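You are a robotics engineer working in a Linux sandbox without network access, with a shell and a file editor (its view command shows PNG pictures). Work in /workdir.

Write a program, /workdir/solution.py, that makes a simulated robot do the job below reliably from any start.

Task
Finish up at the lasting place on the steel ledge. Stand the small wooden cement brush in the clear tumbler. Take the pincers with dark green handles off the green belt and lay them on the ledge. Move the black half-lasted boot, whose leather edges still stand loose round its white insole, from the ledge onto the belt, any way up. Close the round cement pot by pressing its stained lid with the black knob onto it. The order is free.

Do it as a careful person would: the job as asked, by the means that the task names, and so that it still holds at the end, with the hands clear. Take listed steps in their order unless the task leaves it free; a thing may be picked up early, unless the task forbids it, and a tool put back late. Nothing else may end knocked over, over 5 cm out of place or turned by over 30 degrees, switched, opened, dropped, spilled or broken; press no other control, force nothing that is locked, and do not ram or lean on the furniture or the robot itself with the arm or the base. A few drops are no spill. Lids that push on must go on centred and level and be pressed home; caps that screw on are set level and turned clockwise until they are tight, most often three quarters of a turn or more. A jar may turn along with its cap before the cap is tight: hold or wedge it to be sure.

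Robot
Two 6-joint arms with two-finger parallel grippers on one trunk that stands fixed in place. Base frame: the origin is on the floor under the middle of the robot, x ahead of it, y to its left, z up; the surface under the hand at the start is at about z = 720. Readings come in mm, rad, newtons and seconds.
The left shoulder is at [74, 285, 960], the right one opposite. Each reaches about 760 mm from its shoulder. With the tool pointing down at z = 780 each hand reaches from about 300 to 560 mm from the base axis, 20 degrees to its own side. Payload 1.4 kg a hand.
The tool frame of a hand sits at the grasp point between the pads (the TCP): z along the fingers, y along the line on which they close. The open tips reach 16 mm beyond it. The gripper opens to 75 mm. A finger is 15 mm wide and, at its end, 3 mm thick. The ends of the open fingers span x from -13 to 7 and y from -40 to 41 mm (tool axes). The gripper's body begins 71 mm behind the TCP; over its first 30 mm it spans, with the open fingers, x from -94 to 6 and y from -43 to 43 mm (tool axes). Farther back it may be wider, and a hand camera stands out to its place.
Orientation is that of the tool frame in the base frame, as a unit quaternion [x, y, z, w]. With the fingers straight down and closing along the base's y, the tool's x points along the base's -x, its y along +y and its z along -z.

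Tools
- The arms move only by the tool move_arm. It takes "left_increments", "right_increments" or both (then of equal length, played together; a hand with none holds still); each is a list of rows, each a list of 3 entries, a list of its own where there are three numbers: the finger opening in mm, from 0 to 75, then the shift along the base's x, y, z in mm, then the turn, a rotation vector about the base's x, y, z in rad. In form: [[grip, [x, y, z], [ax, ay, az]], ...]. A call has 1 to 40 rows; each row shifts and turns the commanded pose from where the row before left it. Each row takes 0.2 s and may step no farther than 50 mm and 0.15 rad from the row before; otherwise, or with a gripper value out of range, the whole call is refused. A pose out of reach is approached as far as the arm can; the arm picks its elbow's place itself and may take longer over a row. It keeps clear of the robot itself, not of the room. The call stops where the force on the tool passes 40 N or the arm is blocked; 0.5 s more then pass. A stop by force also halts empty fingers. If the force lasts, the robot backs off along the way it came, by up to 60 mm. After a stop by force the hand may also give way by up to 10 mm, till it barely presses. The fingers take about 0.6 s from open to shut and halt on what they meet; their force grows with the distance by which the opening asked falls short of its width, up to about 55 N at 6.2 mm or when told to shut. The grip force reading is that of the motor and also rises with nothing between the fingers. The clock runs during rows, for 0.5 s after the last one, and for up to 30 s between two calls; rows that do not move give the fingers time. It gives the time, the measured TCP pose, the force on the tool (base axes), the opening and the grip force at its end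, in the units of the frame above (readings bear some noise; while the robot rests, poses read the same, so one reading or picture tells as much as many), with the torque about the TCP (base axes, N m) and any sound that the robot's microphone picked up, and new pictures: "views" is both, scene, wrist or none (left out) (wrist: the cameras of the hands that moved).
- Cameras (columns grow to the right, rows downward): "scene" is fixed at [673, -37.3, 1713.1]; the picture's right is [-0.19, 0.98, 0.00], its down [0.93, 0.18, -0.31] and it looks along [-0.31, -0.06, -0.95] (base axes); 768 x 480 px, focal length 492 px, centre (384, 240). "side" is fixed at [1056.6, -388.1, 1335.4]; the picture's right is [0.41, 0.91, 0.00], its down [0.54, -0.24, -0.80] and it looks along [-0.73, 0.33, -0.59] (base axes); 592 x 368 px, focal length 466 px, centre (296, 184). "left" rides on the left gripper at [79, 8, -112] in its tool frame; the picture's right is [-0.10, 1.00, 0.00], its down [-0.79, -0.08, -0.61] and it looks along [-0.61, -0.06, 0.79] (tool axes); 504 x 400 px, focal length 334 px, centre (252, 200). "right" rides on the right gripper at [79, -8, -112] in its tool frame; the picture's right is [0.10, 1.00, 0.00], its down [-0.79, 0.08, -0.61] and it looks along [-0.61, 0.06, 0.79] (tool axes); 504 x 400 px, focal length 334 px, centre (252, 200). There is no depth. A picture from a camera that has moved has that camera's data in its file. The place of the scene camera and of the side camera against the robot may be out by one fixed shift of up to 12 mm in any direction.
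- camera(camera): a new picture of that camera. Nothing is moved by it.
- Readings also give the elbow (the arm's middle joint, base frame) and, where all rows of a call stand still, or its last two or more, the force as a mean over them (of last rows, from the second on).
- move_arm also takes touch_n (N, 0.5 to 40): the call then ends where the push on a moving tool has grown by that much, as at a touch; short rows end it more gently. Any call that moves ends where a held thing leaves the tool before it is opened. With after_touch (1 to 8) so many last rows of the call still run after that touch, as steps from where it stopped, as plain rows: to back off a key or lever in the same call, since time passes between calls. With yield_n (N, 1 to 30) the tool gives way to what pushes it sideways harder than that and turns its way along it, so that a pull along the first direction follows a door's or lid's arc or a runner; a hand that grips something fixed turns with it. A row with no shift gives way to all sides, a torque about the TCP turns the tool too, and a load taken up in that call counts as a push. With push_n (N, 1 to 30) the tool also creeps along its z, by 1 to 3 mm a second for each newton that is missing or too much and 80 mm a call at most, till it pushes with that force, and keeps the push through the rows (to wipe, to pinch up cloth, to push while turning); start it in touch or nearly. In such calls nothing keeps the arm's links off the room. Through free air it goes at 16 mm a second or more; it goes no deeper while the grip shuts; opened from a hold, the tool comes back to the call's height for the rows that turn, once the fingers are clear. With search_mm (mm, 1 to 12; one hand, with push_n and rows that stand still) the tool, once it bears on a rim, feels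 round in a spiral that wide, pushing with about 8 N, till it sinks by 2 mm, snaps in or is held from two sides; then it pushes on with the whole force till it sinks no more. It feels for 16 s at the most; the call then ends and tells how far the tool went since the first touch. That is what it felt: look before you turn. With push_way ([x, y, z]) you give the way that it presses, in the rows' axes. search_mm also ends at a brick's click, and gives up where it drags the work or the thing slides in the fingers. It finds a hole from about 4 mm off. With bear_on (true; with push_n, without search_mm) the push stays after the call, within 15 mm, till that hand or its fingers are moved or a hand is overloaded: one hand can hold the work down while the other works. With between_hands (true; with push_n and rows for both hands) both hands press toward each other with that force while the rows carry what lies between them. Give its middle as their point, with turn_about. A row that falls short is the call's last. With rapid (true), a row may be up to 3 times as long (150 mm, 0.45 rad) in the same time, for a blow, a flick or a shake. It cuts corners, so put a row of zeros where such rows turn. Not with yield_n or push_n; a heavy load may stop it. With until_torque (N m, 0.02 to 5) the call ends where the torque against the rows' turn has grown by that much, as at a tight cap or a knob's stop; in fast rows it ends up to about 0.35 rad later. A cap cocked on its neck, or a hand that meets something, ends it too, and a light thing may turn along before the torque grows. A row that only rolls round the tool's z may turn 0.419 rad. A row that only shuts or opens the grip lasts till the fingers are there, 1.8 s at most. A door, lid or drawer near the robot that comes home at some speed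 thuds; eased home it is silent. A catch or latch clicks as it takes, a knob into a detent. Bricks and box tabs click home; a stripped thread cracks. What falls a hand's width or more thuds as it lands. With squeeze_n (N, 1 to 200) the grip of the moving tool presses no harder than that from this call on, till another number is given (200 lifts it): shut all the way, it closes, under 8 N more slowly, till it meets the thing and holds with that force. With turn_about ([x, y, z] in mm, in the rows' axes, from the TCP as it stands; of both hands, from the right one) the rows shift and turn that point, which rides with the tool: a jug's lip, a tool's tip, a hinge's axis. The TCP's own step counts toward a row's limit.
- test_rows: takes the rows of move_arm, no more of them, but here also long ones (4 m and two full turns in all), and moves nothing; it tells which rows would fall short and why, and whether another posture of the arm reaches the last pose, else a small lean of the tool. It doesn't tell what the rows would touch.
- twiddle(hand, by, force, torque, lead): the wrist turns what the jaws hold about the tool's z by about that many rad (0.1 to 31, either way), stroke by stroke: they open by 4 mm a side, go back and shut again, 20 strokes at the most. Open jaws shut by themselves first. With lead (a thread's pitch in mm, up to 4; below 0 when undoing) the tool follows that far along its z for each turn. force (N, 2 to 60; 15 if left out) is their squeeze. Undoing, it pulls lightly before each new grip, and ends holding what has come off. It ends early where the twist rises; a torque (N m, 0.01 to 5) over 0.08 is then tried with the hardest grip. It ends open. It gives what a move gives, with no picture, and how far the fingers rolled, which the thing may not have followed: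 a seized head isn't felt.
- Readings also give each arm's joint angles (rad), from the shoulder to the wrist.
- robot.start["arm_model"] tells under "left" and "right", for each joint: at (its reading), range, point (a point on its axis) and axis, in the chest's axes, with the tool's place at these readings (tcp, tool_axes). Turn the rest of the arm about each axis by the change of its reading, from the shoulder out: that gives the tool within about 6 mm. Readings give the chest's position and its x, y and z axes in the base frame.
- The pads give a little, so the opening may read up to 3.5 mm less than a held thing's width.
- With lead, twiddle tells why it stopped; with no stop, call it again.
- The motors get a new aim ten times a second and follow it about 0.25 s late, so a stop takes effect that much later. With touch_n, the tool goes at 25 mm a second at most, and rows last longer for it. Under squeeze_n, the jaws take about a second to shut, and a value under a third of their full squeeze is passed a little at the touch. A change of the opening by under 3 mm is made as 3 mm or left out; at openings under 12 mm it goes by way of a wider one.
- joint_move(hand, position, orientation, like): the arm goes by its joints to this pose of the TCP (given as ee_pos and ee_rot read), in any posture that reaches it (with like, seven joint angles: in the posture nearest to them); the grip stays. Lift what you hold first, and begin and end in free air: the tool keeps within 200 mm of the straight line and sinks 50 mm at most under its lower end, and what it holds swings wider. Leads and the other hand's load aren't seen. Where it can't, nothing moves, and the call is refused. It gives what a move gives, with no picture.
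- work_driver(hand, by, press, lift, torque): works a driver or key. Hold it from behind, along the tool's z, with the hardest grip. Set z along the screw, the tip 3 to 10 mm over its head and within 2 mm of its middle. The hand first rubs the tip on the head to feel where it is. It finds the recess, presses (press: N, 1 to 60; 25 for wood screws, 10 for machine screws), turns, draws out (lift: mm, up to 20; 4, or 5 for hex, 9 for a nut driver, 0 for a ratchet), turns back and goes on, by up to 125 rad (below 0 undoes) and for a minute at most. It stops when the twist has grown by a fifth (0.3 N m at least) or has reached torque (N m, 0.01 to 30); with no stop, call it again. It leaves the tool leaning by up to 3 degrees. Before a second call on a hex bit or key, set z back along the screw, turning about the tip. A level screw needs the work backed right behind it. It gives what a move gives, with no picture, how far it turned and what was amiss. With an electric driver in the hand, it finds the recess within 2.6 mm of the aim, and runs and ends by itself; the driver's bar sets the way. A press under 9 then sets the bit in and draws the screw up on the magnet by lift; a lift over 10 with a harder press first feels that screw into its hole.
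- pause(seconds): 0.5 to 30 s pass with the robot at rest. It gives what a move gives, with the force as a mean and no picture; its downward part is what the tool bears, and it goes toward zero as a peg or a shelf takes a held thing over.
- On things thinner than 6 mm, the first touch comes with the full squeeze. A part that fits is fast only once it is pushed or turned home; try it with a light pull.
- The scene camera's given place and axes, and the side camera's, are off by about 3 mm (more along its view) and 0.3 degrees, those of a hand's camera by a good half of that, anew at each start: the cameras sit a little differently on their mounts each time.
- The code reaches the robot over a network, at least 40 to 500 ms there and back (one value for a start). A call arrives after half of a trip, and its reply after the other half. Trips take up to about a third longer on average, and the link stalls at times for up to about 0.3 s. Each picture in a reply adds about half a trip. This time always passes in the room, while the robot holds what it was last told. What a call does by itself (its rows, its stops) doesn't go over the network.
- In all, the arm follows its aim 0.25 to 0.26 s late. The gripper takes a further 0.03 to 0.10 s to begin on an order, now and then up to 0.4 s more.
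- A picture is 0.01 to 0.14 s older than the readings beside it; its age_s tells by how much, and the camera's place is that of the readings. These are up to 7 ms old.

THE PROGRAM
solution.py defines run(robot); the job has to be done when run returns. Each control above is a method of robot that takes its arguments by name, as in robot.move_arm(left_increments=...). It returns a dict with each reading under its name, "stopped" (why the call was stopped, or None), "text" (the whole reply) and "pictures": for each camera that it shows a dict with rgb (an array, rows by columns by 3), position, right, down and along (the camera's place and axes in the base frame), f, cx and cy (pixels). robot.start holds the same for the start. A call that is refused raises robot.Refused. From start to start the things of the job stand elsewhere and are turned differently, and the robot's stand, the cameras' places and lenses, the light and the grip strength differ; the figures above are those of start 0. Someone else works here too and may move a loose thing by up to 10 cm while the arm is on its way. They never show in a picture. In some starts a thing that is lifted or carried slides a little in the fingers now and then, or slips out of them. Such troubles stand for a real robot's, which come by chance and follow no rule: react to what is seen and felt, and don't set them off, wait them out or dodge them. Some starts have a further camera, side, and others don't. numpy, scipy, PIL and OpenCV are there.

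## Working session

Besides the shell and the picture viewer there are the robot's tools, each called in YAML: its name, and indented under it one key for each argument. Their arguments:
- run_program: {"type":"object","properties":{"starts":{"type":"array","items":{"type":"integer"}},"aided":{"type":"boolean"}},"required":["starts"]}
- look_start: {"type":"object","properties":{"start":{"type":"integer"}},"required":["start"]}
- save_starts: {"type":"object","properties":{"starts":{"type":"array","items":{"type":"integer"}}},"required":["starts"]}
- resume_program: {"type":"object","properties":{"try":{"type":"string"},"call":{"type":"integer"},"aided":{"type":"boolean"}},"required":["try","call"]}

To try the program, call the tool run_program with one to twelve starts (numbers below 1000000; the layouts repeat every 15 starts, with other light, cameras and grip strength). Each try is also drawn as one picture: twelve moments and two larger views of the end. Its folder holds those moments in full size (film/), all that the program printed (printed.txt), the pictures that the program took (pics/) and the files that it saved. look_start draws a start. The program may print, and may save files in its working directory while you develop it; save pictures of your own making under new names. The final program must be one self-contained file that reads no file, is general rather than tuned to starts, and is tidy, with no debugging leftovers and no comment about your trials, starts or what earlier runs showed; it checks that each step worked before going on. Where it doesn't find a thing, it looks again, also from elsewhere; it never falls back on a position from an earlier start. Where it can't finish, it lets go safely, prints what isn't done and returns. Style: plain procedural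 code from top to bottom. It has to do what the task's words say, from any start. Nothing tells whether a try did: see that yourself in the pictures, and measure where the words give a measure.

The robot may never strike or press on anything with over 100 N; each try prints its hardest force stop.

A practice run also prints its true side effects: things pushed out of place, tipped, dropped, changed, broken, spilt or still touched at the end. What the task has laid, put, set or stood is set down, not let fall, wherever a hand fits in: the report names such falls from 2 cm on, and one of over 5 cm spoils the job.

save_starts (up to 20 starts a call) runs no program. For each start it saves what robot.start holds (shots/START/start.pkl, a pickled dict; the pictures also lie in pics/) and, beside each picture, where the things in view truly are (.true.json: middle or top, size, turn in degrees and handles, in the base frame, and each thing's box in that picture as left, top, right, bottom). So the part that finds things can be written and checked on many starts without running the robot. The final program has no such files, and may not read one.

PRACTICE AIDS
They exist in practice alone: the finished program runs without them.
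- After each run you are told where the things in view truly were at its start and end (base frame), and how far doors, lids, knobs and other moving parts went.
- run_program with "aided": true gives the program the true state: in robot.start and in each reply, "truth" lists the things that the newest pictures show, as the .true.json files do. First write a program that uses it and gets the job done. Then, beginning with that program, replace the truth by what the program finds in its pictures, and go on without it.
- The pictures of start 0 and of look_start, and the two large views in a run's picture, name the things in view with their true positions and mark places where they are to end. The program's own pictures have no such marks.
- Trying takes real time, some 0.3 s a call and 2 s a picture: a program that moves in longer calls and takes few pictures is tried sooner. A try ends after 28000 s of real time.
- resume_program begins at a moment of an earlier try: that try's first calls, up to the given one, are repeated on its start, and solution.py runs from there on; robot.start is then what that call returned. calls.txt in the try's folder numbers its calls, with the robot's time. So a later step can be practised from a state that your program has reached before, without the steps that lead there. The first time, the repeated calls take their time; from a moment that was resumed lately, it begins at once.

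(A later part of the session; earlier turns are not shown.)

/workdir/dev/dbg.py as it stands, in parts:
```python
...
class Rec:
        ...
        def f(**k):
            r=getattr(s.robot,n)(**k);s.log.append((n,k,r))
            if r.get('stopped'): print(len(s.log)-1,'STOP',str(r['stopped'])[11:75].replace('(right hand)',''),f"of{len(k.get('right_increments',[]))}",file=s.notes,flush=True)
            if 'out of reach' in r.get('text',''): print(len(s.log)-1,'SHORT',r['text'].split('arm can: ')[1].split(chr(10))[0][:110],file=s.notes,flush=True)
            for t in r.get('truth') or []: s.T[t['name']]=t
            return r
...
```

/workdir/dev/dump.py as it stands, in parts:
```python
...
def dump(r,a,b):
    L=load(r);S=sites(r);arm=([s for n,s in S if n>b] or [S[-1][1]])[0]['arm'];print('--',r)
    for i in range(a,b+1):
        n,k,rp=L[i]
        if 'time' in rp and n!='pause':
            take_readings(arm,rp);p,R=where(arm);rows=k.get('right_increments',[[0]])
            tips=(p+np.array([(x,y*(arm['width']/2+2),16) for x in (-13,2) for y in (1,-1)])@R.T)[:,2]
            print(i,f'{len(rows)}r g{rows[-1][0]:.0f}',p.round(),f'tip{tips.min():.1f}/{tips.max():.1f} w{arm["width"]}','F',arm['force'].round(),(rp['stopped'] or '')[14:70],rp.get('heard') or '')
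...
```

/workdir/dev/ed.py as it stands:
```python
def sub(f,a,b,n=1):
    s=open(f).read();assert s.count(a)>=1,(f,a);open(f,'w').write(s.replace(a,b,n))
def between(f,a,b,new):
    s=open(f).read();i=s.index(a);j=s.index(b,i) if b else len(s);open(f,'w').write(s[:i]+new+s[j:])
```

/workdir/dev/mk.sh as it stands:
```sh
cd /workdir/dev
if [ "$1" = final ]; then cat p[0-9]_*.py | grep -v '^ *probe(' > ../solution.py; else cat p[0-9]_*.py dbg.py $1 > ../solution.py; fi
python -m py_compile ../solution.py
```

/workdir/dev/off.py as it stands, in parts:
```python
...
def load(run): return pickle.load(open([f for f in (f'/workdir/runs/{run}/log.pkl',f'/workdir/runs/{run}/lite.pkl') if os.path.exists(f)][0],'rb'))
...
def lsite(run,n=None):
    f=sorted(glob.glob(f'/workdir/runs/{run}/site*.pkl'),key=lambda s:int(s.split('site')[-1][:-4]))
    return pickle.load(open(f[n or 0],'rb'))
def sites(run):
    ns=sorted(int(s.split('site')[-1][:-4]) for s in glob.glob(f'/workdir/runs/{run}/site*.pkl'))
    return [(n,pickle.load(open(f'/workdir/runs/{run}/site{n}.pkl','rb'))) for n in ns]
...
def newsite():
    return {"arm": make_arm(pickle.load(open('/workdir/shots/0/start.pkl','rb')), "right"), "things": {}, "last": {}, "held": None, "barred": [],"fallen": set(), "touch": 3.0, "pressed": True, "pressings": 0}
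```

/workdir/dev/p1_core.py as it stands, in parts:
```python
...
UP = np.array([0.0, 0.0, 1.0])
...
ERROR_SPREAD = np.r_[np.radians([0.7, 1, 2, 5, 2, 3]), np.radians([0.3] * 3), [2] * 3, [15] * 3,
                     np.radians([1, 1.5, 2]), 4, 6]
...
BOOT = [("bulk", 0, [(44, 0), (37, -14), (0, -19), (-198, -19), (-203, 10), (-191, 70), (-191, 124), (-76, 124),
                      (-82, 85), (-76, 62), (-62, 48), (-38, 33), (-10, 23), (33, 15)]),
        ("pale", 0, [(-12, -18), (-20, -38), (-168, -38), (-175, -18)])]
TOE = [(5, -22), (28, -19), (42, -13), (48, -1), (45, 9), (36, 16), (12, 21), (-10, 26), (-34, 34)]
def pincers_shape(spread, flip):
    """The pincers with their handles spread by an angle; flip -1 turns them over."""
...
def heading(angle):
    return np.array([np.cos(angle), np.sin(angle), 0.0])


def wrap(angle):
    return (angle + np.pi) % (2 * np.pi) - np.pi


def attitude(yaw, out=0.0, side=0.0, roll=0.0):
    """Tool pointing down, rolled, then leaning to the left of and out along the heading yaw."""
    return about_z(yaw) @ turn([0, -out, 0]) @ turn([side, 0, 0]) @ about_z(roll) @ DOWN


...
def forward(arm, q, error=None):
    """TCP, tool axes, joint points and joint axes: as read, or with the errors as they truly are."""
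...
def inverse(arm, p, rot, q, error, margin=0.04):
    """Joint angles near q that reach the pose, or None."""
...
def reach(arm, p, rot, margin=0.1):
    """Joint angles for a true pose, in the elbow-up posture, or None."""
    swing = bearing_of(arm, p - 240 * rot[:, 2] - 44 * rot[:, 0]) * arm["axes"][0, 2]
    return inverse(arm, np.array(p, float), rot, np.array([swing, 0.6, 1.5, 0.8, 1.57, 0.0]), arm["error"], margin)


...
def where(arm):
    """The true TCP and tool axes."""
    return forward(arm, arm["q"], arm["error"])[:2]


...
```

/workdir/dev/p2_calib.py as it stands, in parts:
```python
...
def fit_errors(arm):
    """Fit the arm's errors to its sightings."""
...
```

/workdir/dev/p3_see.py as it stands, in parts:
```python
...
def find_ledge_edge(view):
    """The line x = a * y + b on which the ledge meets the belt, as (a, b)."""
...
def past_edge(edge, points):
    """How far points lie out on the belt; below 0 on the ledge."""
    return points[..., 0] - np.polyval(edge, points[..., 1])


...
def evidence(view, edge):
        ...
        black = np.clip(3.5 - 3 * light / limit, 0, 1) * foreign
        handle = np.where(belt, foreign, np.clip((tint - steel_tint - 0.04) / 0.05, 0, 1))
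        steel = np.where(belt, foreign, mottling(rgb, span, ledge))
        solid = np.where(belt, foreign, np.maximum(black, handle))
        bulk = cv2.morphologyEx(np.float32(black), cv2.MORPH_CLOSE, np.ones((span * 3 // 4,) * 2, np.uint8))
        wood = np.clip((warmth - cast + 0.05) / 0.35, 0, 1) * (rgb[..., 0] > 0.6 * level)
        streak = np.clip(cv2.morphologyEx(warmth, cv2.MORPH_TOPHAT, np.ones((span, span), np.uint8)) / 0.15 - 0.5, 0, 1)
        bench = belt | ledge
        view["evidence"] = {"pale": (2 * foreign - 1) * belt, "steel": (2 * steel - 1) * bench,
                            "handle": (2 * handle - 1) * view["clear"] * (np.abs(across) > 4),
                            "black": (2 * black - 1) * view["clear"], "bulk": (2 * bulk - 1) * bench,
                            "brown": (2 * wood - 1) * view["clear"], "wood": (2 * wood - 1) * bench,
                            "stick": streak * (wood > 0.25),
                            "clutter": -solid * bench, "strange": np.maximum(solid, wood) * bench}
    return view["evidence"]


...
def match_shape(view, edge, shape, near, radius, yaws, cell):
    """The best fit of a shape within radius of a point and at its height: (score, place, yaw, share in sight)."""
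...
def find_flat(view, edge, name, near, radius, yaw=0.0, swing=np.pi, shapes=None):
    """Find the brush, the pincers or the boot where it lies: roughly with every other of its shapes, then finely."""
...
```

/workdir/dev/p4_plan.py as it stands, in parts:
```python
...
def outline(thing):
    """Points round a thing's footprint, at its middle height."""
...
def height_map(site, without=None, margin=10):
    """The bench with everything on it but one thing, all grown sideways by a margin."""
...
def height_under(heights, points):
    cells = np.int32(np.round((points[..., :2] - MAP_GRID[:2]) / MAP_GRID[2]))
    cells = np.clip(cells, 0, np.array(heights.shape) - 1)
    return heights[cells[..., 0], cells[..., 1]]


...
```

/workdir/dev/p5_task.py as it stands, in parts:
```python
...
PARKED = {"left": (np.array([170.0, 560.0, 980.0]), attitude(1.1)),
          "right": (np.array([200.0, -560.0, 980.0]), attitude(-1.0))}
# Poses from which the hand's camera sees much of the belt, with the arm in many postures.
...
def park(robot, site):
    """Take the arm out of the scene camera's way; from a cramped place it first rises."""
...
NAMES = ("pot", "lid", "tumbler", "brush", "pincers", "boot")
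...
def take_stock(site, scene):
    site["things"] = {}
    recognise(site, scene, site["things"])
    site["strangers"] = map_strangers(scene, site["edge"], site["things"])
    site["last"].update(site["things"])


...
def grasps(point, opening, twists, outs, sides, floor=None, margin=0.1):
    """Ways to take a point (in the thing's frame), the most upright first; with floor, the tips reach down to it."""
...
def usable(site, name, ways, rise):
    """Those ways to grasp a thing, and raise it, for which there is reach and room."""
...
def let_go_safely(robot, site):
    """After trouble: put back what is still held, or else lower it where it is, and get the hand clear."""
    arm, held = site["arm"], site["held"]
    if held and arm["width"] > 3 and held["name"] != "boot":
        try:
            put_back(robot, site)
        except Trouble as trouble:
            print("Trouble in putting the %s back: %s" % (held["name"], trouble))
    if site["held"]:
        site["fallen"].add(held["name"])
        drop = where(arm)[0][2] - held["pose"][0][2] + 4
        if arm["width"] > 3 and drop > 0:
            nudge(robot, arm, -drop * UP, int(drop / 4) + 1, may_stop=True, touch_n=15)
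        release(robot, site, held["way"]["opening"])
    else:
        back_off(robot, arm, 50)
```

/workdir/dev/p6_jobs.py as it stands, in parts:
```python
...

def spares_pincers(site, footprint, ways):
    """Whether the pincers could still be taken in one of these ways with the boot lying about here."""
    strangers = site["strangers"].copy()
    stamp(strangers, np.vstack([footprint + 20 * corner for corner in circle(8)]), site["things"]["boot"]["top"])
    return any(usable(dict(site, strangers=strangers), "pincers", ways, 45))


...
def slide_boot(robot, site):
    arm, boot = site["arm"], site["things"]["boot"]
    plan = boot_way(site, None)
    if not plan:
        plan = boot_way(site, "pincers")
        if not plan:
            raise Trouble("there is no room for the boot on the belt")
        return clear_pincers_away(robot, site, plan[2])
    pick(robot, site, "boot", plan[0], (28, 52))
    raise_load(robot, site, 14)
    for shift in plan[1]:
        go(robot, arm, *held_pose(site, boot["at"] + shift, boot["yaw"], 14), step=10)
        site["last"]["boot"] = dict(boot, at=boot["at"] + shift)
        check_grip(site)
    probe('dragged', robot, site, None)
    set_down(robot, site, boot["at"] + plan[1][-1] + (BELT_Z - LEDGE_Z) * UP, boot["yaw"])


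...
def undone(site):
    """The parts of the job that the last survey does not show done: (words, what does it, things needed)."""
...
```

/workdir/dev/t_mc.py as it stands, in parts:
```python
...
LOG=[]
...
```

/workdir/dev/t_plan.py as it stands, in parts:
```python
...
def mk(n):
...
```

View /tmp/m0.png

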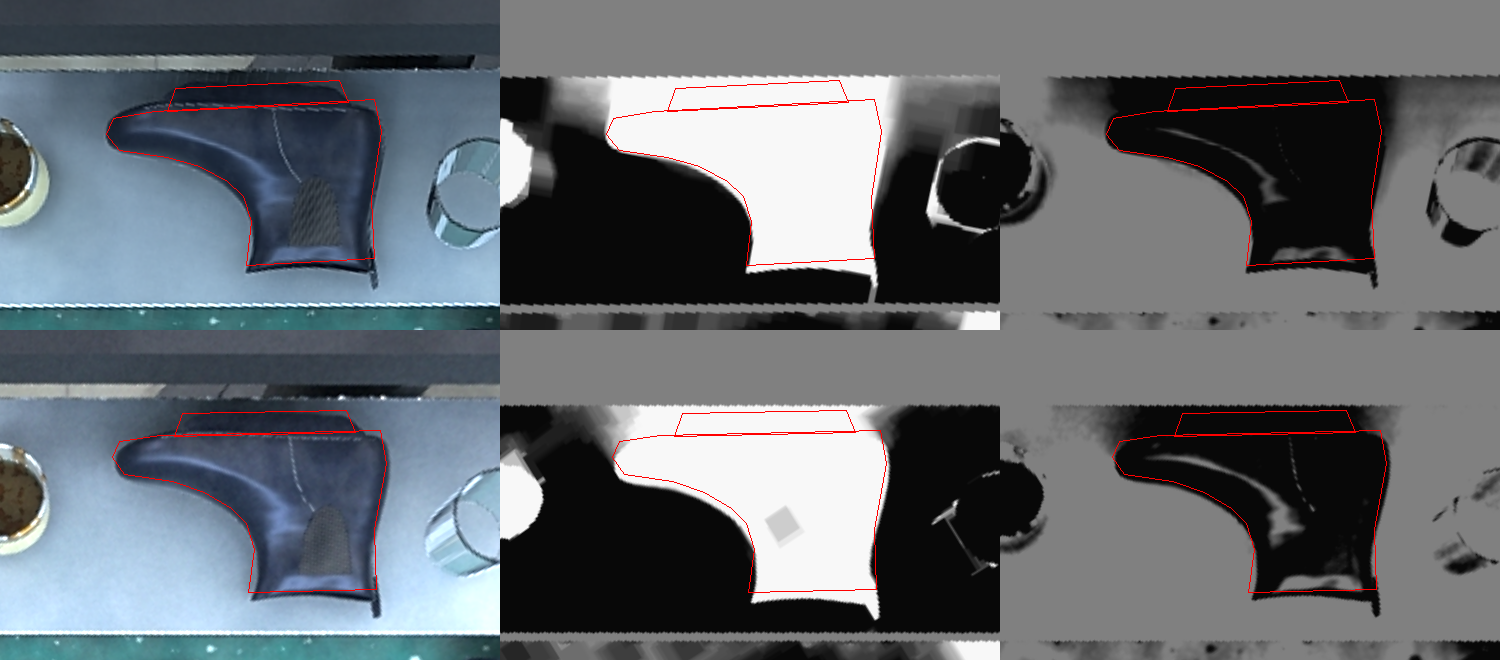

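```bash
cd /workdir/dev; python3 - <<'E'
exec(open('ed.py').read())
sub('p1_core.py','''("pale", 0, [(-12, -18)''','''("solid", 0, [(-12, -18)''')
sub('p3_see.py','''{"pale": (2 * foreign - 1) * belt, ''','''{"solid": (2 * solid - 1) * bench, ''')
sub('p5_task.py','''        site["fallen"].add(held["name"])
        drop = where(arm)[0][2] - held["pose"][0][2] + 4
''','''        carried = where(arm)[0] - held["pose"][0]
        site["fallen"].add(held["name"])
        site["last"][held["name"]] = dict(held["thing"], at=held["thing"]["at"] + carried * [1, 1, 0])
        drop = carried[2] + 4
''')
sub('p6_jobs.py','''        site["last"]["boot"] = dict(boot, at=boot["at"] + shift)
''','')
E
cat > t35.py <<'E'
from off import *
import multiprocessing as mp
D=pickle.load(open('/workdir/dev/firsts.pkl','rb'))
def one(n):
    v=dict(D[n],rgb=np.float32(D[n]['rgb']));e=find_ledge_edge(v);f=find_flat(v,e,'boot',np.array([np.polyval(e,-250)-111,-250.]),111,-1.55,0.4)
    g=match_shape(v,e,BOOT,f['at']-[40,0,0],24,f['yaw']+np.linspace(-.15,.15,7),2.0)
    return past_edge(e,f['at']),f['yaw'],f['score'],f['score']-g[0]
cv2.setNumThreads(1)
with mp.Pool(2) as P: R=np.array(P.map(one,sorted(D,key=lambda n:n%15)))
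np.set_printoptions(precision=2);print(np.percentile(R,[0,10,50,90,100],axis=0))
E
OMP_NUM_THREADS=1 python3 t35.py; cat t_plan.py t_seq.py
```

```text
[[-155.     -1.56    0.87    0.03]
 [-153.98   -1.56    0.9     0.04]
 [-151.18   -1.55    0.92    0.1 ]
 [-148.88   -1.52    0.94    0.15]
 [-145.96   -1.51    0.95    0.15]]
import off
from off import *
import copy
base=lsite('014_start0');start=pickle.load(open('/workdir/shots/0/start.pkl','rb'))
_p=base['things']['pincers'];_p['shape']=pincers_shape(0.23,1 if _p['shape'][-1][2][:,1].mean()<0 else -1);base['things']['boot']['shape']=BOOT
def truth(n):
    T={}
    for c in('scene','side','right','left'):
        for f in glob.glob(f'/workdir/shots/{n}/pics/*_{c}.true.json'):
            t=json.load(open(f))
            for x in (t if isinstance(t,list) else t['things']): T.setdefault(x['name'],x)
    return T
T0=truth(0)
def mk(n):
    T=truth(n);sh=np.array(T['cement pot lid']['centre'])-T0['cement pot lid']['centre'];sh[2]=0
    s={'arm':make_arm(start,'right'),'edge':np.array([0,420+sh[0]]),'held':None,'barred':[],'fallen':set(),'pressed':False,'things':copy.deepcopy(base['things']),'last':{}}
    st=np.roll(base['strangers'],(int(sh[0]/4),int(sh[1]/4)),(0,1));P=grid_points(MAP_GRID,0)
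    st[(P[...,0]<230+sh[0])|(st<=720)|(st>1000)]=0;st=np.maximum(st,floor_at(s['edge'],P))
    st[P[...,0]<PLINTH_FRONT-20]=PLINTH_TOP;st[np.hypot(P[...,0]-60,np.abs(P[...,1])-300)<80]=1100;s['strangers']=np.float32(st)
    for k,tn in dict(lid='cement pot lid',pot='cement pot',tumbler='tumbler',brush='cement brush',pincers='lasting pincers',boot='half-lasted boot').items():
        t=s['things'][k];off0=(t['at']-T0[tn]['centre'])*[1,1,0]-[7.8,-3.5,0];dy=np.radians(T[tn]['yaw']-T0[tn]['yaw']) if 'shape' in t else 0
        t['at']=np.r_[(np.array(T[tn]['centre'])+about_z(dy)@off0)[:2],t['at'][2]];t['yaw']=wrap(t['yaw']+dy)
    return s,sh
class Picked(Exception): pass
def fake(robot,site,name,way,widths): raise Picked(name,way)
off.pick=fake
def ftravel(*a): raise Picked('rake',{'rot':a[3]})
off.travel=ftravel;off.inspect=lambda *a:None
def _t(): pass
def tilt(way): return round(float(np.arccos(-way['rot'][2,2])),2)
def attempt(f,*a):
    t=time.time()
    try: r=f(*a);o='none'
    except Picked as e: o=f'{e.args[0][:3]} t{tilt(e.args[1])} o{e.args[1]["opening"]} m{e.args[1]["margin"]}'
    except Trouble as e: o='FAIL '+str(e)[-14:]
    return o+f' {time.time()-t:.0f}s'
if __name__=='__main__':
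  for n in range(15):
    s,sh=mk(n);th=s['things'];o=f"{n} sh{sh[:2]} pot{th['pot']['at'][:2].round()} pin{th['pincers']['at'][:2].round()} {np.degrees(th['pincers']['yaw']):.0f}"
    try: w,sw=plan_lid(s);o+=f' | lid t{tilt(w)} sw{sw:.1f}'
    except Trouble: o+=' | LID FAIL'
    th['lid'].update(at=th['pot']['at']+5*UP,top=815.,on_pot=True);th['brush']={'at':th['tumbler']['at'],'radius':55,'top':905.}
    o+=' | boot: '+attempt(slide_boot,None,s)
    th['boot']['at']=th['boot']['at']+[230,0,0];b=th.pop('boot')
    o+=' | lay: '+attempt(lay_pincers,None,s)
    print(o,flush=True)
import sys;sys.path.insert(0,'/workdir/dev')
from t_plan import *
import off
# symbolic execution of the boot and pincers jobs
def fpick(robot,site,name,way,widths):
    t=site['things'].pop(name);site['held']={'name':name,'thing':t,'way':way,'pose':grasp_pose(t,way),'widths':widths};LOG.append(f"{name[:3]} t{tilt(way)} o{way['opening']} m{way['margin']}")
def fset(robot,site,at,yaw):
    h=site['held'];t=dict(h['thing'],at=at,yaw=yaw)
    if h['name']=='pincers' and h['way']['opening']>40: t['shape']=pincers_shape(0,1 if t['shape'][-1][2][:,1].mean()<0 else -1)
    site['things'][h['name']]=t;site['held']=None;LOG[-1]+=f"->{at[:2].round().astype(int).tolist()}"
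off.pick=fpick;off.set_down=fset
for f in('go','travel','raise_load','check_grip'): setattr(off,f,lambda *a,**k:None)
for n in range(15):
    s,sh=mk(n);th=s['things'];LOG=[];s['pressed']=True;t0=time.time()
    th['lid'].update(at=th['pot']['at']+5*UP,top=815.,on_pot=True);th['brush']={'at':th['tumbler']['at'],'radius':55,'top':905.}
    for k in range(8):
        u=undone(s)
        if not u: break
        try: u[0][1](None,s)
        except Trouble as e: LOG.append('FAIL '+str(e));break
    print(n,' | '.join(LOG),f'{time.time()-t0:.0f}s',flush=True)
```

```bash
cd /workdir/dev; cat > t_real.py <<'E'
# full survey + symbolic job on saved first scenes, with real arm errors
from t_mc import *
D=pickle.load(open('/workdir/dev/firsts.pkl','rb'))
ERR=[sites(os.path.basename(os.path.dirname(p)))[0][1]['arm']['error'] for p in sorted(glob.glob('/workdir/runs/0[34]*/notes.txt')) if glob.glob(os.path.dirname(p)+'/site*.pkl')]
ERR=[e for e in ERR if len(e)==len(ERROR_SPREAD)]
def one(n):
    t0=time.time();v=dict(D[n],rgb=np.float32(D[n]['rgb']));s=newsite();s['edge']=find_ledge_edge(v);take_stock(s,v);th=s['things'];ref=mk(n%15)[0]['things'];o='';LOG.clear()
    if len(th)<6: return f'{n} MISSING {set(NAMES)-set(th)}'
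    d={k:(th[k]['at']-ref[k]['at'])[:2] for k in NAMES};m=np.median(list(d.values()),0)
    for k in NAMES:
        if np.linalg.norm(d[k]-m)>12 or abs(wrap(th[k]['yaw']-ref[k]['yaw']))>0.1: o+=f" OFF {k} {d[k]-m} {wrap(th[k]['yaw']-ref[k]['yaw']):.2f}"
    e=ERR[n%len(ERR)].copy();e[12:14]=m+[7,8];s['arm']['error']=e;s['pressed']=False
    for k in range(12):
        u=undone(s)
        if not u: break
        try: u[0][1](None,s)
        except Picked:
            h=s['held'];s['held']=None
            if h['name']=='lid': th['lid']=dict(h['thing'],at=th['pot']['at']+5*UP,top=815.,on_pot=True);s['pressed']=True
            else: th['brush']={'at':th['tumbler']['at']+[8,22,0],'radius':55,'top':905.}
        except Trouble as x: o+=' FAIL '+str(x);break
    else: o+=' LOOP'
    return f"{n} L{n%15}{o} "+' | '.join(LOG) if o else None
if __name__=='__main__':
    import multiprocessing as mp
    cv2.setNumThreads(1);ns=[int(a) for a in sys.argv[1:]] or sorted(D)
    with mp.Pool(2) as P:
        for r in P.imap(one,ns):
            if r: print(r,flush=True)
    print('done',len(ns),len(ERR))
E
export OMP_NUM_THREADS=1 OPENBLAS_NUM_THREADS=1; time python3 t_real.py
```

```text
9 L9 OFF pot [18.   7.8] 0.00 lid t0.1 o48 | bru t0.55 o28 | pin t0.4 o75->[530, -380] | boo t0.1 o64->[495, -263] | pin t0.1 o75->[320, -280]
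137 L2 OFF pot [13.5  9.3] 0.00 lid t0.1 o48 | bru t0.55 o28 | pin t0.76 o54->[537, -144] | pin t0.1 o75->[544, -400] | boo t0.1 o64->[508, -263] | pin t0.1 o75->[318, -200]
150 L0 OFF pot [11.1 17. ] 0.00 lid t0.1 o48 | bru t0.55 o28 | pin t0.4 o75->[538, -400] | boo t0.1 o64->[505, -266] | pin t0.1 o75->[314, -200]multiprocessing.pool.RemoteTraceback: 
"""
Traceback (most recent call last):
  File "/workdir/dev/t_real.py", line 16, in one
    try: u[0][1](None,s)
         ~~~~~~~^^^^^^^^
  File "/workdir/dev/p6_jobs.py", line 117, in close_pot
    pick(robot, site, "lid", way, (17, 28))
    ~~~~^^^^^^^^^^^^^^^^^^^^^^^^^^^^^^^^^^^
  File "/workdir/dev/t_mc.py", line 9, in fpick
    if plan_travel(arm,reach(arm,*PARKED['right']),reach(arm,*grasp_pose(t,way,back=STANDOFFS[name][0]),0.05),height_map(site))[0] is None: raise Trouble('no travel to pick')
       ~~~~~~~~~~~^^^^^^^^^^^^^^^^^^^^^^^^^^^^^^^^^^^^^^^^^^^^^^^^^^^^^^^^^^^^^^^^^^^^^^^^^^^^^^^^^^^^^^^^^^^^^^^^^^^^^^^^^^^^^
  File "/workdir/dev/p4_plan.py", line 128, in plan_travel
    p, rot = forward(arm, start, arm["error"])[:2]
             ~~~~~~~^^^^^^^^^^^^^^^^^^^^^^^^^^
  File "/workdir/dev/p1_core.py", line 124, in forward
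    lean = np.cumsum(q[1:4])
                     ~^^^^^
TypeError: 'NoneType' object is not subscriptable
"""

The above exception was the direct cause of the following exception:

Traceback (most recent call last):
  File "/workdir/dev/t_real.py", line 28, in <module>
    for r in P.imap(one,ns):
             ~~~~~~^^^^^^^^
TypeError: 'NoneType' object is not subscriptable

real	2m9.406s
user	4m11.835s
sys	0m1.590s
```

```bash
cd /workdir/dev; cat > t37.py <<'E'
from t_real import *
np.set_printoptions(precision=2)
arm=newsite()['arm'];print(arm['range'].T,len(ERR));rng=np.random.default_rng(0)
for P in (PARKED['right'],(np.array([200.,-560,980]),attitude(-1.0,0.2)),(np.array([210.,-580,980]),attitude(-1.0,0.25))):
    Q=[]
    for e in ERR*3:
        e=e.copy();e[12:15]+=rng.normal(0,4,3);arm['error']=e;q=reach(arm,*P,-0.1);Q.append(np.minimum(q-arm['range'][:,0],arm['range'][:,1]-q))
    print(q,np.min(Q,0),np.percentile(Q,10,axis=0),forward(arm,q,e)[2][2:5].round().tolist())
E
python3 t37.py
```

```text
[[-2.58 -1.54  0.03 -1.54  0.03 -2.06]
 [ 3.02  2.06  3.05  1.54  3.11  2.06]] 29
[-1.07  0.24  1.54  1.33  1.57 -0.08] [1.39 1.67 1.33 0.06 1.48 1.86] [1.45 1.74 1.42 0.12 1.5  1.9 ] [[104.0, -379.0, 1217.0], [226.0, -600.0, 1221.0], [245.0, -634.0, 1147.0]]
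[-1.07  0.02  1.77  1.12  1.55 -0.08] [1.38 1.53 1.25 0.29 1.46 1.84] [1.45 1.56 1.28 0.33 1.48 1.9 ] [[79.0, -337.0, 1224.0], [200.0, -558.0, 1226.0], [226.0, -605.0, 1161.0]]
[-1.05  0.04  1.75  1.08  1.56 -0.06] [1.4  1.57 1.28 0.34 1.46 1.86] [1.44 1.6  1.31 0.38 1.47 1.9 ] [[77.0, -350.0, 1222.0], [203.0, -568.0, 1226.0], [232.0, -617.0, 1163.0]]
```

```bash
cd /workdir/dev; python3 - <<'E'
exec(open('ed.py').read())
sub('p5_task.py','(np.array([200.0, -560.0, 980.0]), attitude(-1.0))','(np.array([210.0, -580.0, 980.0]), attitude(-1.0, 0.25))')
sub('t_real.py','np.linalg.norm(d[k]-m)>12','np.linalg.norm(d[k]-m)>(28 if k=="pot" else 12)')
E
export OMP_NUM_THREADS=1 OPENBLAS_NUM_THREADS=1; time python3 t_real.py
```

```text
175 L10 FAIL there is no room for the boot on the belt lid t0.1 o48 | bru t0.55 o28
done 60 29
real	8m41.699s
user	17m9.649s
sys	0m1.853s
```

```bash
cd /workdir/dev; cat > t38.py <<'E'
from t_real import *
from collections import Counter
SS={}
for n in (25,175,205,220,235):
    v=dict(D[n],rgb=np.float32(D[n]['rgb']));s=newsite();s['edge']=find_ledge_edge(v);take_stock(s,v);th=s['things'];ref=mk(n%15)[0]['things']
    s['m']=np.median([(th[k]['at']-ref[k]['at'])[:2] for k in NAMES],0)
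    th['lid'].update(at=th['pot']['at']+5*UP,top=815.,on_pot=True);th['brush']={'at':th['tumbler']['at']+[8,22,0],'radius':55,'top':905.};SS[n]=s
pickle.dump(SS,open('/tmp/l10.pkl','wb'))
E
cat > t39.py <<'E'
from t_real import *
from collections import Counter
SS=pickle.load(open('/tmp/l10.pkl','rb'))
ways = grasps((6, 4, -14), 64, (0, 0.2, -0.2), (0, -0.15, 0.1), (0, 0.1, -0.1, 0.2, -0.2, 0.3, -0.3, 0.4, -0.4))
for n,s in SS.items():
    c=[]
    for e in ERR:
        e=e.copy();e[12:14]=s['m']+[7,8];s['arm']['error']=e;c.append(len(list(usable(s,'boot',ways,20))))
    print(n,s['m'],s['things']['boot']['at'].round(),c)
for r in sorted(glob.glob('/workdir/runs/03[45]*')):
    run=os.path.basename(r);s=sites(run)[0][1];ref=mk(int(run[-3:])%15)[0]['things']
    print((s['arm']['error'][12:14]-np.median([(s['things'][k]['at']-ref[k]['at'])[:2] for k in NAMES],0)).round(),end=' ')
E
export OMP_NUM_THREADS=1 OPENBLAS_NUM_THREADS=1; python3 t38.py; python3 t39.py; echo
```

```text
25 [-4.1  7.7] [ 213. -252.  760.] [9, 0, 10, 10, 9, 10, 10, 0, 9, 0, 10, 9, 10, 0, 0, 9, 9, 10, 10, 10, 8, 10, 10, 9, 10, 10, 10, 10, 10]
175 [5.6 2.2] [ 223. -260.  760.] [10, 0, 11, 11, 10, 11, 11, 0, 10, 0, 11, 10, 11, 0, 0, 10, 11, 11, 11, 11, 9, 11, 11, 10, 11, 11, 11, 11, 11]
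205 [-0.6  7.2] [ 211. -255.  760.] [6, 0, 6, 8, 0, 8, 8, 0, 6, 0, 6, 0, 7, 0, 0, 3, 6, 8, 7, 8, 0, 8, 8, 0, 7, 8, 8, 8, 7]
220 [  0.3 -12.5] [ 217. -268.  760.] [11, 0, 12, 14, 10, 14, 14, 0, 11, 0, 14, 10, 13, 0, 0, 11, 11, 14, 14, 14, 10, 14, 14, 10, 14, 14, 14, 14, 14]
235 [-7.8  0.5] [ 208. -260.  760.] [10, 0, 11, 11, 9, 11, 11, 0, 10, 0, 10, 9, 11, 0, 0, 10, 10, 11, 11, 11, 7, 11, 11, 9, 11, 11, 11, 11, 11]
[5. 4.] [-6. -0.] [2. 7.] [-25.  10.] [-15.   1.] [-3.  3.] [-0.  4.] [23.  8.] [4. 1.] [15.  5.] [-4.  4.] [8. 7.] 
```

```bash
cd /workdir/dev; cat > t40.py <<'E'
from t_mc import *
E={}
for p in sorted(glob.glob('/workdir/runs/0[234]*/notes.txt')):
    run=os.path.basename(os.path.dirname(p));n=int(run.split('start')[1])
    if not glob.glob(os.path.dirname(p)+'/site*.pkl') or n in E: continue
    s=lsite(run);e=s['arm']['error'].copy();ref=mk(n%15)[0]['things']
    if len(e)!=len(ERROR_SPREAD):
        s['arm']['error']=np.zeros(len(ERROR_SPREAD));fit_errors(s['arm']);e=s['arm']['error']
    if len(s['things'])<6: continue
    d=np.array([(s['things'][k]['at']-ref[k]['at'])[:2] for k in NAMES]);m=np.median(d,0)
    if np.median(np.linalg.norm(d-m,axis=1))<8: e[12:14]-=m;E[n]=e
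pickle.dump(list(E.values()),open('errs.pkl','wb'));print(len(E))
arm=newsite()['arm'];o=[]
for e in E.values():
    arm['error']=e;q=reach(arm,np.array([217.,-262,760]),attitude(-1.55,0,0.2),0);o.append((np.array([217.,-262,760])-forward(arm,q)[0]).round())
print(np.sort(np.array(o)[:,0]))
E
python3 t40.py
python3 - <<'E'
exec(open('ed.py').read())
between('t_real.py','ERR=[sites','def one(n)',"ERR=pickle.load(open('/workdir/dev/errs.pkl','rb'))\n")
sub('t_real.py',"e[12:14]=m+[7,8]","e[12:14]+=m")
sub('t39.py',"e[12:14]=s['m']+[7,8]","e[12:14]+=s['m']")
E
sed -i '/^for r in sorted/,$d' t39.py; head -8 t_real.py | cut -c1-100; OMP_NUM_THREADS=1 python3 t39.py | sed 's/, /,/g'
```

```text
65
# full survey + symbolic job on saved first scenes, with real arm errors
from t_mc import *
D=pickle.load(open('/workdir/dev/firsts.pkl','rb'))
ERR=pickle.load(open('/workdir/dev/errs.pkl','rb'))
def one(n):
    t0=time.time();v=dict(D[n],rgb=np.float32(D[n]['rgb']));s=newsite();s['edge']=find_ledge_edge(v)
    if len(th)<6: return f'{n} MISSING {set(NAMES)-set(th)}'
    d={k:(th[k]['at']-ref[k]['at'])[:2] for k in NAMES};m=np.median(list(d.values()),0)
25 [-4.1  7.7] [ 213. -252.  760.] [5,15,11,10,15,10,7,9,10,15,12,10,5,10,10,10,15,11,13,15,10,9,15,10,10,12,10,10,11,11,11,10,10,11,10,10,6,14,10,6,10,11,15,10,10,12,10,5,15,12,10,14,10,15,15,11,10,7,10,10,12,10,11,10,5]
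175 [5.6 2.2] [ 223. -260.  760.] [6,16,12,11,16,11,8,11,11,16,13,11,7,11,11,11,16,12,15,16,11,10,16,12,11,13,11,11,12,12,12,11,11,12,11,11,7,15,11,7,11,12,16,11,11,13,11,6,16,13,11,15,11,16,16,12,11,8,11,11,13,11,12,11,6]
205 [-0.6  7.2] [ 211. -255.  760.] [3,8,8,8,10,8,3,5,8,10,8,7,3,6,6,8,10,8,8,11,8,4,10,8,5,8,8,8,7,8,8,7,6,8,8,8,3,9,7,3,5,8,11,7,7,8,8,3,10,8,8,9,8,11,11,8,8,3,8,6,8,8,8,7,3]
220 [  0.3 -12.5] [ 217. -268.  760.] [7,18,15,14,19,14,9,11,14,19,16,14,7,13,12,14,19,14,17,19,14,11,18,14,12,16,14,14,14,15,15,14,12,15,14,14,7,17,14,8,12,15,19,14,12,16,14,7,19,16,14,18,14,19,19,15,14,9,14,12,15,14,15,12,7]
235 [-7.8  0.5] [ 208. -260.  760.] [6,15,12,11,16,11,8,10,11,16,12,11,6,11,11,11,16,11,13,16,11,10,15,11,10,12,11,11,11,12,12,11,11,12,11,11,6,14,11,7,11,11,16,11,11,13,11,6,16,12,11,15,11,16,16,12,11,8,11,11,12,11,12,11,6]Traceback (most recent call last):
  File "/workdir/dev/t40.py", line 15, in <module>
    arm['error']=e;q=reach(arm,np.array([217.,-262,760]),attitude(-1.55,0,0.2),0);o.append((np.array([217.,-262,760])-forward(arm,q)[0]).round())
                                                                                                                      ~~~~~~~^^^^^^^
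  File "/workdir/dev/p1_core.py", line 128, in forward
    for point, axis, angle in zip(arm["points"], arm["axes"], q - arm["at"]):
                                                              ~~^~~~~~~~~~~
TypeError: unsupported operand type(s) for -: 'NoneType' and 'float'
```

```bash
cd /workdir/dev; cat > t41.py <<'E'
from t_real import *
SS=pickle.load(open('/tmp/l10.pkl','rb'));s=SS[205];at=s['things']['boot']['at'].copy()
for i in (0,6,12,47):
  e=ERR[i].copy();e[12:14]+=s['m'];s['arm']['error']=e
  for dx in (0,-5,-10):
    s['things']['boot']['at']=at+[dx,0,0];o=[]
    for op,y in ((64,4),(54,6)):
      ok=[]
      for tw,out,side in product((0,0.2,-0.2),(0,-0.15,0.1,-0.3,0.25),(0,0.1,-0.1,0.2,-0.2,0.3,-0.3,0.4,-0.4,0.5,-0.5)):
        if any(usable(s,'boot',grasps((6,y,-14),op,[tw],[out],[side]),20)): ok.append((tw,out,side))
      o.append((len(ok),ok[:4]))
    print(i,dx,str(o).replace(' ',''))
E
OMP_NUM_THREADS=1 python3 t41.py
```

```text
0 0 [(11,[(0,0.1,-0.4),(0,0.1,-0.5),(0,0.25,-0.4),(0,0.25,-0.5)]),(11,[(0,0.1,-0.4),(0,0.1,-0.5),(0,0.25,-0.4),(0,0.25,-0.5)])]
0 -5 [(8,[(0,0.1,-0.4),(0,0.1,-0.5),(0,0.25,-0.5),(0.2,0,-0.4)]),(11,[(0,0.1,-0.4),(0,0.1,-0.5),(0,0.25,-0.4),(0,0.25,-0.5)])]
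0 -10 [(0,[]),(9,[(0,0.1,-0.4),(0,0.1,-0.5),(0,0.25,-0.4),(0,0.25,-0.5)])]
6 0 [(12,[(0,0.1,-0.4),(0,0.1,-0.5),(0,0.25,-0.4),(0,0.25,-0.5)]),(13,[(0,0.1,-0.4),(0,0.1,-0.5),(0,0.25,-0.4),(0,0.25,-0.5)])]
6 -5 [(12,[(0,0.1,-0.4),(0,0.1,-0.5),(0,0.25,-0.4),(0,0.25,-0.5)]),(12,[(0,0.1,-0.4),(0,0.1,-0.5),(0,0.25,-0.4),(0,0.25,-0.5)])]
6 -10 [(10,[(0,0.1,-0.4),(0,0.1,-0.5),(0,0.25,-0.4),(0,0.25,-0.5)]),(12,[(0,0.1,-0.4),(0,0.1,-0.5),(0,0.25,-0.4),(0,0.25,-0.5)])]
12 0 [(12,[(0,0.1,-0.4),(0,0.1,-0.5),(0,0.25,-0.4),(0,0.25,-0.5)]),(12,[(0,0.1,-0.4),(0,0.1,-0.5),(0,0.25,-0.4),(0,0.25,-0.5)])]
12 -5 [(10,[(0,0.1,-0.4),(0,0.1,-0.5),(0,0.25,-0.4),(0,0.25,-0.5)]),(12,[(0,0.1,-0.4),(0,0.1,-0.5),(0,0.25,-0.4),(0,0.25,-0.5)])]
12 -10 [(4,[(0,0.1,-0.5),(0,0.25,-0.5),(0.2,0,-0.5),(-0.2,0.25,-0.5)]),(11,[(0,0.1,-0.4),(0,0.1,-0.5),(0,0.25,-0.4),(0,0.25,-0.5)])]
47 0 [(11,[(0,0.1,-0.4),(0,0.1,-0.5),(0,0.25,-0.4),(0,0.25,-0.5)]),(12,[(0,0.1,-0.4),(0,0.1,-0.5),(0,0.25,-0.4),(0,0.25,-0.5)])]
47 -5 [(9,[(0,0.1,-0.4),(0,0.1,-0.5),(0,0.25,-0.5),(0.2,0,-0.4)]),(11,[(0,0.1,-0.4),(0,0.1,-0.5),(0,0.25,-0.4),(0,0.25,-0.5)])]
47 -10 [(0,[]),(9,[(0,0.1,-0.4),(0,0.1,-0.5),(0,0.25,-0.4),(0,0.25,-0.5)])]
```

```bash
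cd /workdir/dev; python3 - <<'E'
exec(open('ed.py').read())
sub('p6_jobs.py','''    ways = grasps((6, 4, -14), 64, (0, 0.2, -0.2), (0, -0.15, 0.1), (0, 0.1, -0.1, 0.2, -0.2, 0.3, -0.3, 0.4, -0.4))
    ways = list(usable(site, "boot", ways, 20))[:20]
''','''    ways = list(usable(site, "boot", toe_grasps(), 20))[:20]
''')
sub('p6_jobs.py','''def spares_pincers(''','''def toe_grasps():
    """Ways to take the boot's toe; last come those that need the least room, for a toe close to the robot."""
    twists, sides = (0, 0.2, -0.2), (0, 0.1, -0.1, 0.2, -0.2, 0.3, -0.3, 0.4, -0.4)
    return (grasps((6, 4, -14), 64, twists, (0, -0.15, 0.1), sides)
            + grasps((6, 6, -14), 55, twists, (0, 0.1, 0.25), (*sides, 0.5, -0.5)))


def spares_pincers(''')
E
cat > t_kin.py <<'E'
# the real motion code on a kinematic stand-in: usage t_kin.py first last [moved]
import off,copy
from off import *
from t_plan import mk
exec(compile(open('/workdir/dev/p4_plan.py').read(),'p4','exec'),off.__dict__);exec(compile(open('/workdir/dev/p5_task.py').read(),'p5','exec'),off.__dict__)
ERR=pickle.load(open('/workdir/dev/errs.pkl','rb'));LOG=[];CUR={}
def setq(arm,q): arm['q']=q;arm['read']=arm['aim']=forward(arm,q)[:2];arm['width']=arm['grip'] or CUR['w']
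off.follow=lambda robot,arm,path,*a,**k:setq(arm,path[-1])
def fplay(robot,arm,poses,*a,**k):
    q=inverse(arm,*poses[-1],arm['q'],None,-0.1);setq(arm,arm['q'] if q is None else q)
off.play=fplay;rp=off.pick
def fpick(robot,site,name,way,widths):
    CUR['w']=np.mean(widths);LOG.append(f"{name[:3]} t{np.arccos(-way['rot'][2,2]):.1f} o{way['opening']}");t=site['things'][name];t['axes']=np.eye(3);rp(robot,site,name,way,widths)
    if name=='pincers' and way['opening']>60: t['shape']=pincers_shape(0,1 if t['shape'][-1][2][:,1].mean()<0 else -1)
off.pick=fpick
for f in('look','look_at','check_place','touch_down','scene_view','hide_arm'): setattr(off,f,lambda *a,**k:None)
off.press_lid=lambda *a:True;off.lid_in_hand=lambda s,v,c,a:(c,a);off.fit_ring=lambda v,c,a,*x:(c,a,1.)
off.find_round=lambda v,e,n,near,*a:{'score':1,'at':near};off.find_standing_brush=lambda v,e,t:{'score':1,'at':t+[20,55,85]}
def scene(n):
    import importlib;D=pickle.load(open('/workdir/dev/firsts.pkl','rb'));G={}
    for f in sorted(glob.glob('/workdir/dev/p[0-9]_*.py')): exec(open(f).read(),G)
    v=dict(D[n],rgb=np.float32(D[n]['rgb']));s=newsite();s['edge']=find_ledge_edge(v);G['take_stock'](s,v);ref=mk(n%15)[0]['things']
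    s['m']=np.median([(s['things'][k]['at']-ref[k]['at'])[:2] for k in NAMES],0);return s
def one(seed):
    rng=np.random.default_rng(seed);n=sorted(SS)[seed%len(SS)];s=copy.deepcopy(SS[n]);arm=s['arm'];i=rng.integers(len(ERR));e=ERR[i].copy();e[12:14]+=s['m'];arm['error']=e;s['pressed']=False;LOG.clear();o='';arm['force']*=0;tag=''
    if len(sys.argv)>3:
        name=rng.choice(sys.argv[3].split(','));t=s['things'][name];h=height_map(s,name,8);a0=t['at'].copy();side=np.sign(past_edge(s['edge'],a0))
        for _ in range(300):
            t['at']=a0+rng.uniform(30,100)*heading(rng.uniform(0,6.28));c=past_edge(s['edge'],outline(t))
            if height_under(h,outline(t)).max()<=720 and (c*side).min()>0 and c.min()>-223: break
        else: t['at']=a0
        tag=f"{name}{(t['at']-a0)[:2].round()}"
    setq(arm,reach(arm,*PARKED['right']))
    for k in range(12):
        u=off.undone(s)
        if not u: break
        try:
            u[0][1](None,s);off.park(None,s)
            if np.linalg.norm(where(arm)[0]-PARKED['right'][0])>60: o+=' NOPARK'
        except Trouble as x:
            import traceback;o+=' FAIL '+str(x)[-28:]+' @'+'>'.join(f.name for f in traceback.extract_tb(x.__traceback__)[1:]);break
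    else: o+=' LOOP'
    return f"{seed}: {n} L{n%15} e{i} {tag}{o} "+' | '.join(LOG[-2:]) if o else None
if __name__=='__main__':
    import multiprocessing as mp
    cv2.setNumThreads(1)
    if not os.path.exists('/workdir/dev/sites60.pkl'):
        ns=sorted(pickle.load(open('/workdir/dev/firsts.pkl','rb')))
        with mp.Pool(2) as P: pickle.dump(dict(zip(ns,P.map(scene,ns))),open('/workdir/dev/sites60.pkl','wb'))
SS=pickle.load(open('/workdir/dev/sites60.pkl','rb'))
if __name__=='__main__':
    with mp.Pool(2) as P:
        for r in P.imap(one,range(int(sys.argv[1]),int(sys.argv[2]))):
            if r: print(r,flush=True)
    print('done')
E
export OMP_NUM_THREADS=1 OPENBLAS_NUM_THREADS=1; time python3 t_kin.py 0 300
```

```text
Still running in the background as job /tmp/bash_jobs.1000/e7790758081d (pid 5405).
```

```bash
J=/tmp/bash_jobs.1000/e7790758081d; for i in $(seq 56); do [ -f $J/rc ] && break; sleep 10; done; cat $J/stdout $J/stderr; ls -la /workdir/dev/sites60.pkl
```

```text
done

real	22m49.074s
user	44m14.807s
sys	0m2.800s
-rw-r--r-- 1 agent agent 19620627 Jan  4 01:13 /workdir/dev/sites60.pkl
```

```bash
cd /workdir/dev
export OMP_NUM_THREADS=1 OPENBLAS_NUM_THREADS=1; nohup python3 t_kin.py 1000 1300 lid,brush,pincers,pincers,boot,pot,tumbler > /tmp/kin.txt 2>&1 &
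sleep 570; cat /tmp/kin.txt
```

```text
1020: 3 L3 e55 boot[-20. -65.] FAIL oom for the boot on the belt @slide_boot lid t0.1 o48 | bru t0.6 o28
1025: 17 L2 e47 pot[39. 63.] FAIL oom for the boot on the belt @slide_boot lid t0.1 o48 | bru t0.6 o28
1068: 225 L0 e5 pot[41. 73.] FAIL oom for the boot on the belt @slide_boot lid t0.1 o48 | bru t0.6 o28
1125: 222 L12 e38 tumbler[79. 46.] FAIL the tumbler is out of reach @stand_brush lid t0.1 o48 | bru t0.6 o28
1171: 208 L13 e59 boot[-27. -67.] FAIL oom for the boot on the belt @slide_boot lid t0.1 o48 | bru t0.6 o28
```

```bash
for i in $(seq 57); do grep -q '^done' /tmp/kin.txt && break; sleep 10; done; cat /tmp/kin.txt | cut -c1-190 | sort -k5,5
```

```text
done
1020: 3 L3 e55 boot[-20. -65.] FAIL oom for the boot on the belt @slide_boot lid t0.1 o48 | bru t0.6 o28
1236: 213 L3 e44 boot[-23. -81.] FAIL oom for the boot on the belt @slide_boot lid t0.1 o48 | bru t0.6 o28
1171: 208 L13 e59 boot[-27. -67.] FAIL oom for the boot on the belt @slide_boot lid t0.1 o48 | bru t0.6 o28
1025: 17 L2 e47 pot[39. 63.] FAIL oom for the boot on the belt @slide_boot lid t0.1 o48 | bru t0.6 o28
1068: 225 L0 e5 pot[41. 73.] FAIL oom for the boot on the belt @slide_boot lid t0.1 o48 | bru t0.6 o28
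1125: 222 L12 e38 tumbler[79. 46.] FAIL the tumbler is out of reach @stand_brush lid t0.1 o48 | bru t0.6 o28
```

```bash
cd /workdir/dev; python3 - <<'E'
import glob,re,numpy as np
from collections import defaultdict
C=defaultdict(list);N=0
for p in sorted(glob.glob('/workdir/runs/0[23]*/notes.txt')):
    last={};shut=set();cur=None;N+=1
    for l in open(p):
        m=re.search(r'check (\w{3})',l)
        if m: cur=m[1]
        if ' shut' in l or ' down' in l: shut.add(cur)
        if 'survey' in l:
            th={m[0]:np.array((int(m[1]),int(m[2]))) for m in re.findall(r'([a-z]{3})\[(-?\d+), (-?\d+)\]',l)}
            for k,v in th.items():
                if k in last and k not in shut and 30<np.linalg.norm(v-last[k])<115: C[k].append((p.split('/')[3][-3:],(v-last[k]).tolist()))
            last=th
print(N)
for k,v in C.items(): print(k,len(v),str(v).replace(' ',''))
E
cat ../runs/03[4-9]*/printed.txt | grep -o "the [a-z]* \(cannot be seen\|has moved\)" | sort | uniq -c
```

```text
65
boo 1 [('101',[80,-11])]
bru 11 [('103',[-13,63]),('124',[1,63]),('124',[38,-83]),('124',[-35,82]),('139',[-18,25]),('157',[14,59]),('185',[-18,25]),('189',[-8,73]),('193',[-19,50]),('196',[78,5]),('205',[48,-76])]
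pin 6 [('130',[-2,-54]),('159',[40,33]),('165',[81,-17]),('176',[77,19]),('195',[6,-73]),('200',[44,-81])]
      4 the brush cannot be seen
      8 the pincers cannot be seen
```

```bash
cd /workdir/dev; sh mk.sh final; cd ..; wc -l solution.py; awk 'length>120' solution.py | wc -l; grep -c -i "probe\|pickle\|truth" solution.py; python3 -m pyflakes solution.py 2>&1 | head -3; diff dev/old/final_039.py solution.py | grep -c '^[<>]'; cp solution.py dev/old/final_044.py; md5sum solution.py
```

```text
1666 solution.py
0
0
python3.13: No module named pyflakes
48
dbdc9665a44c3f970759880d55b8a62d  solution.py
```

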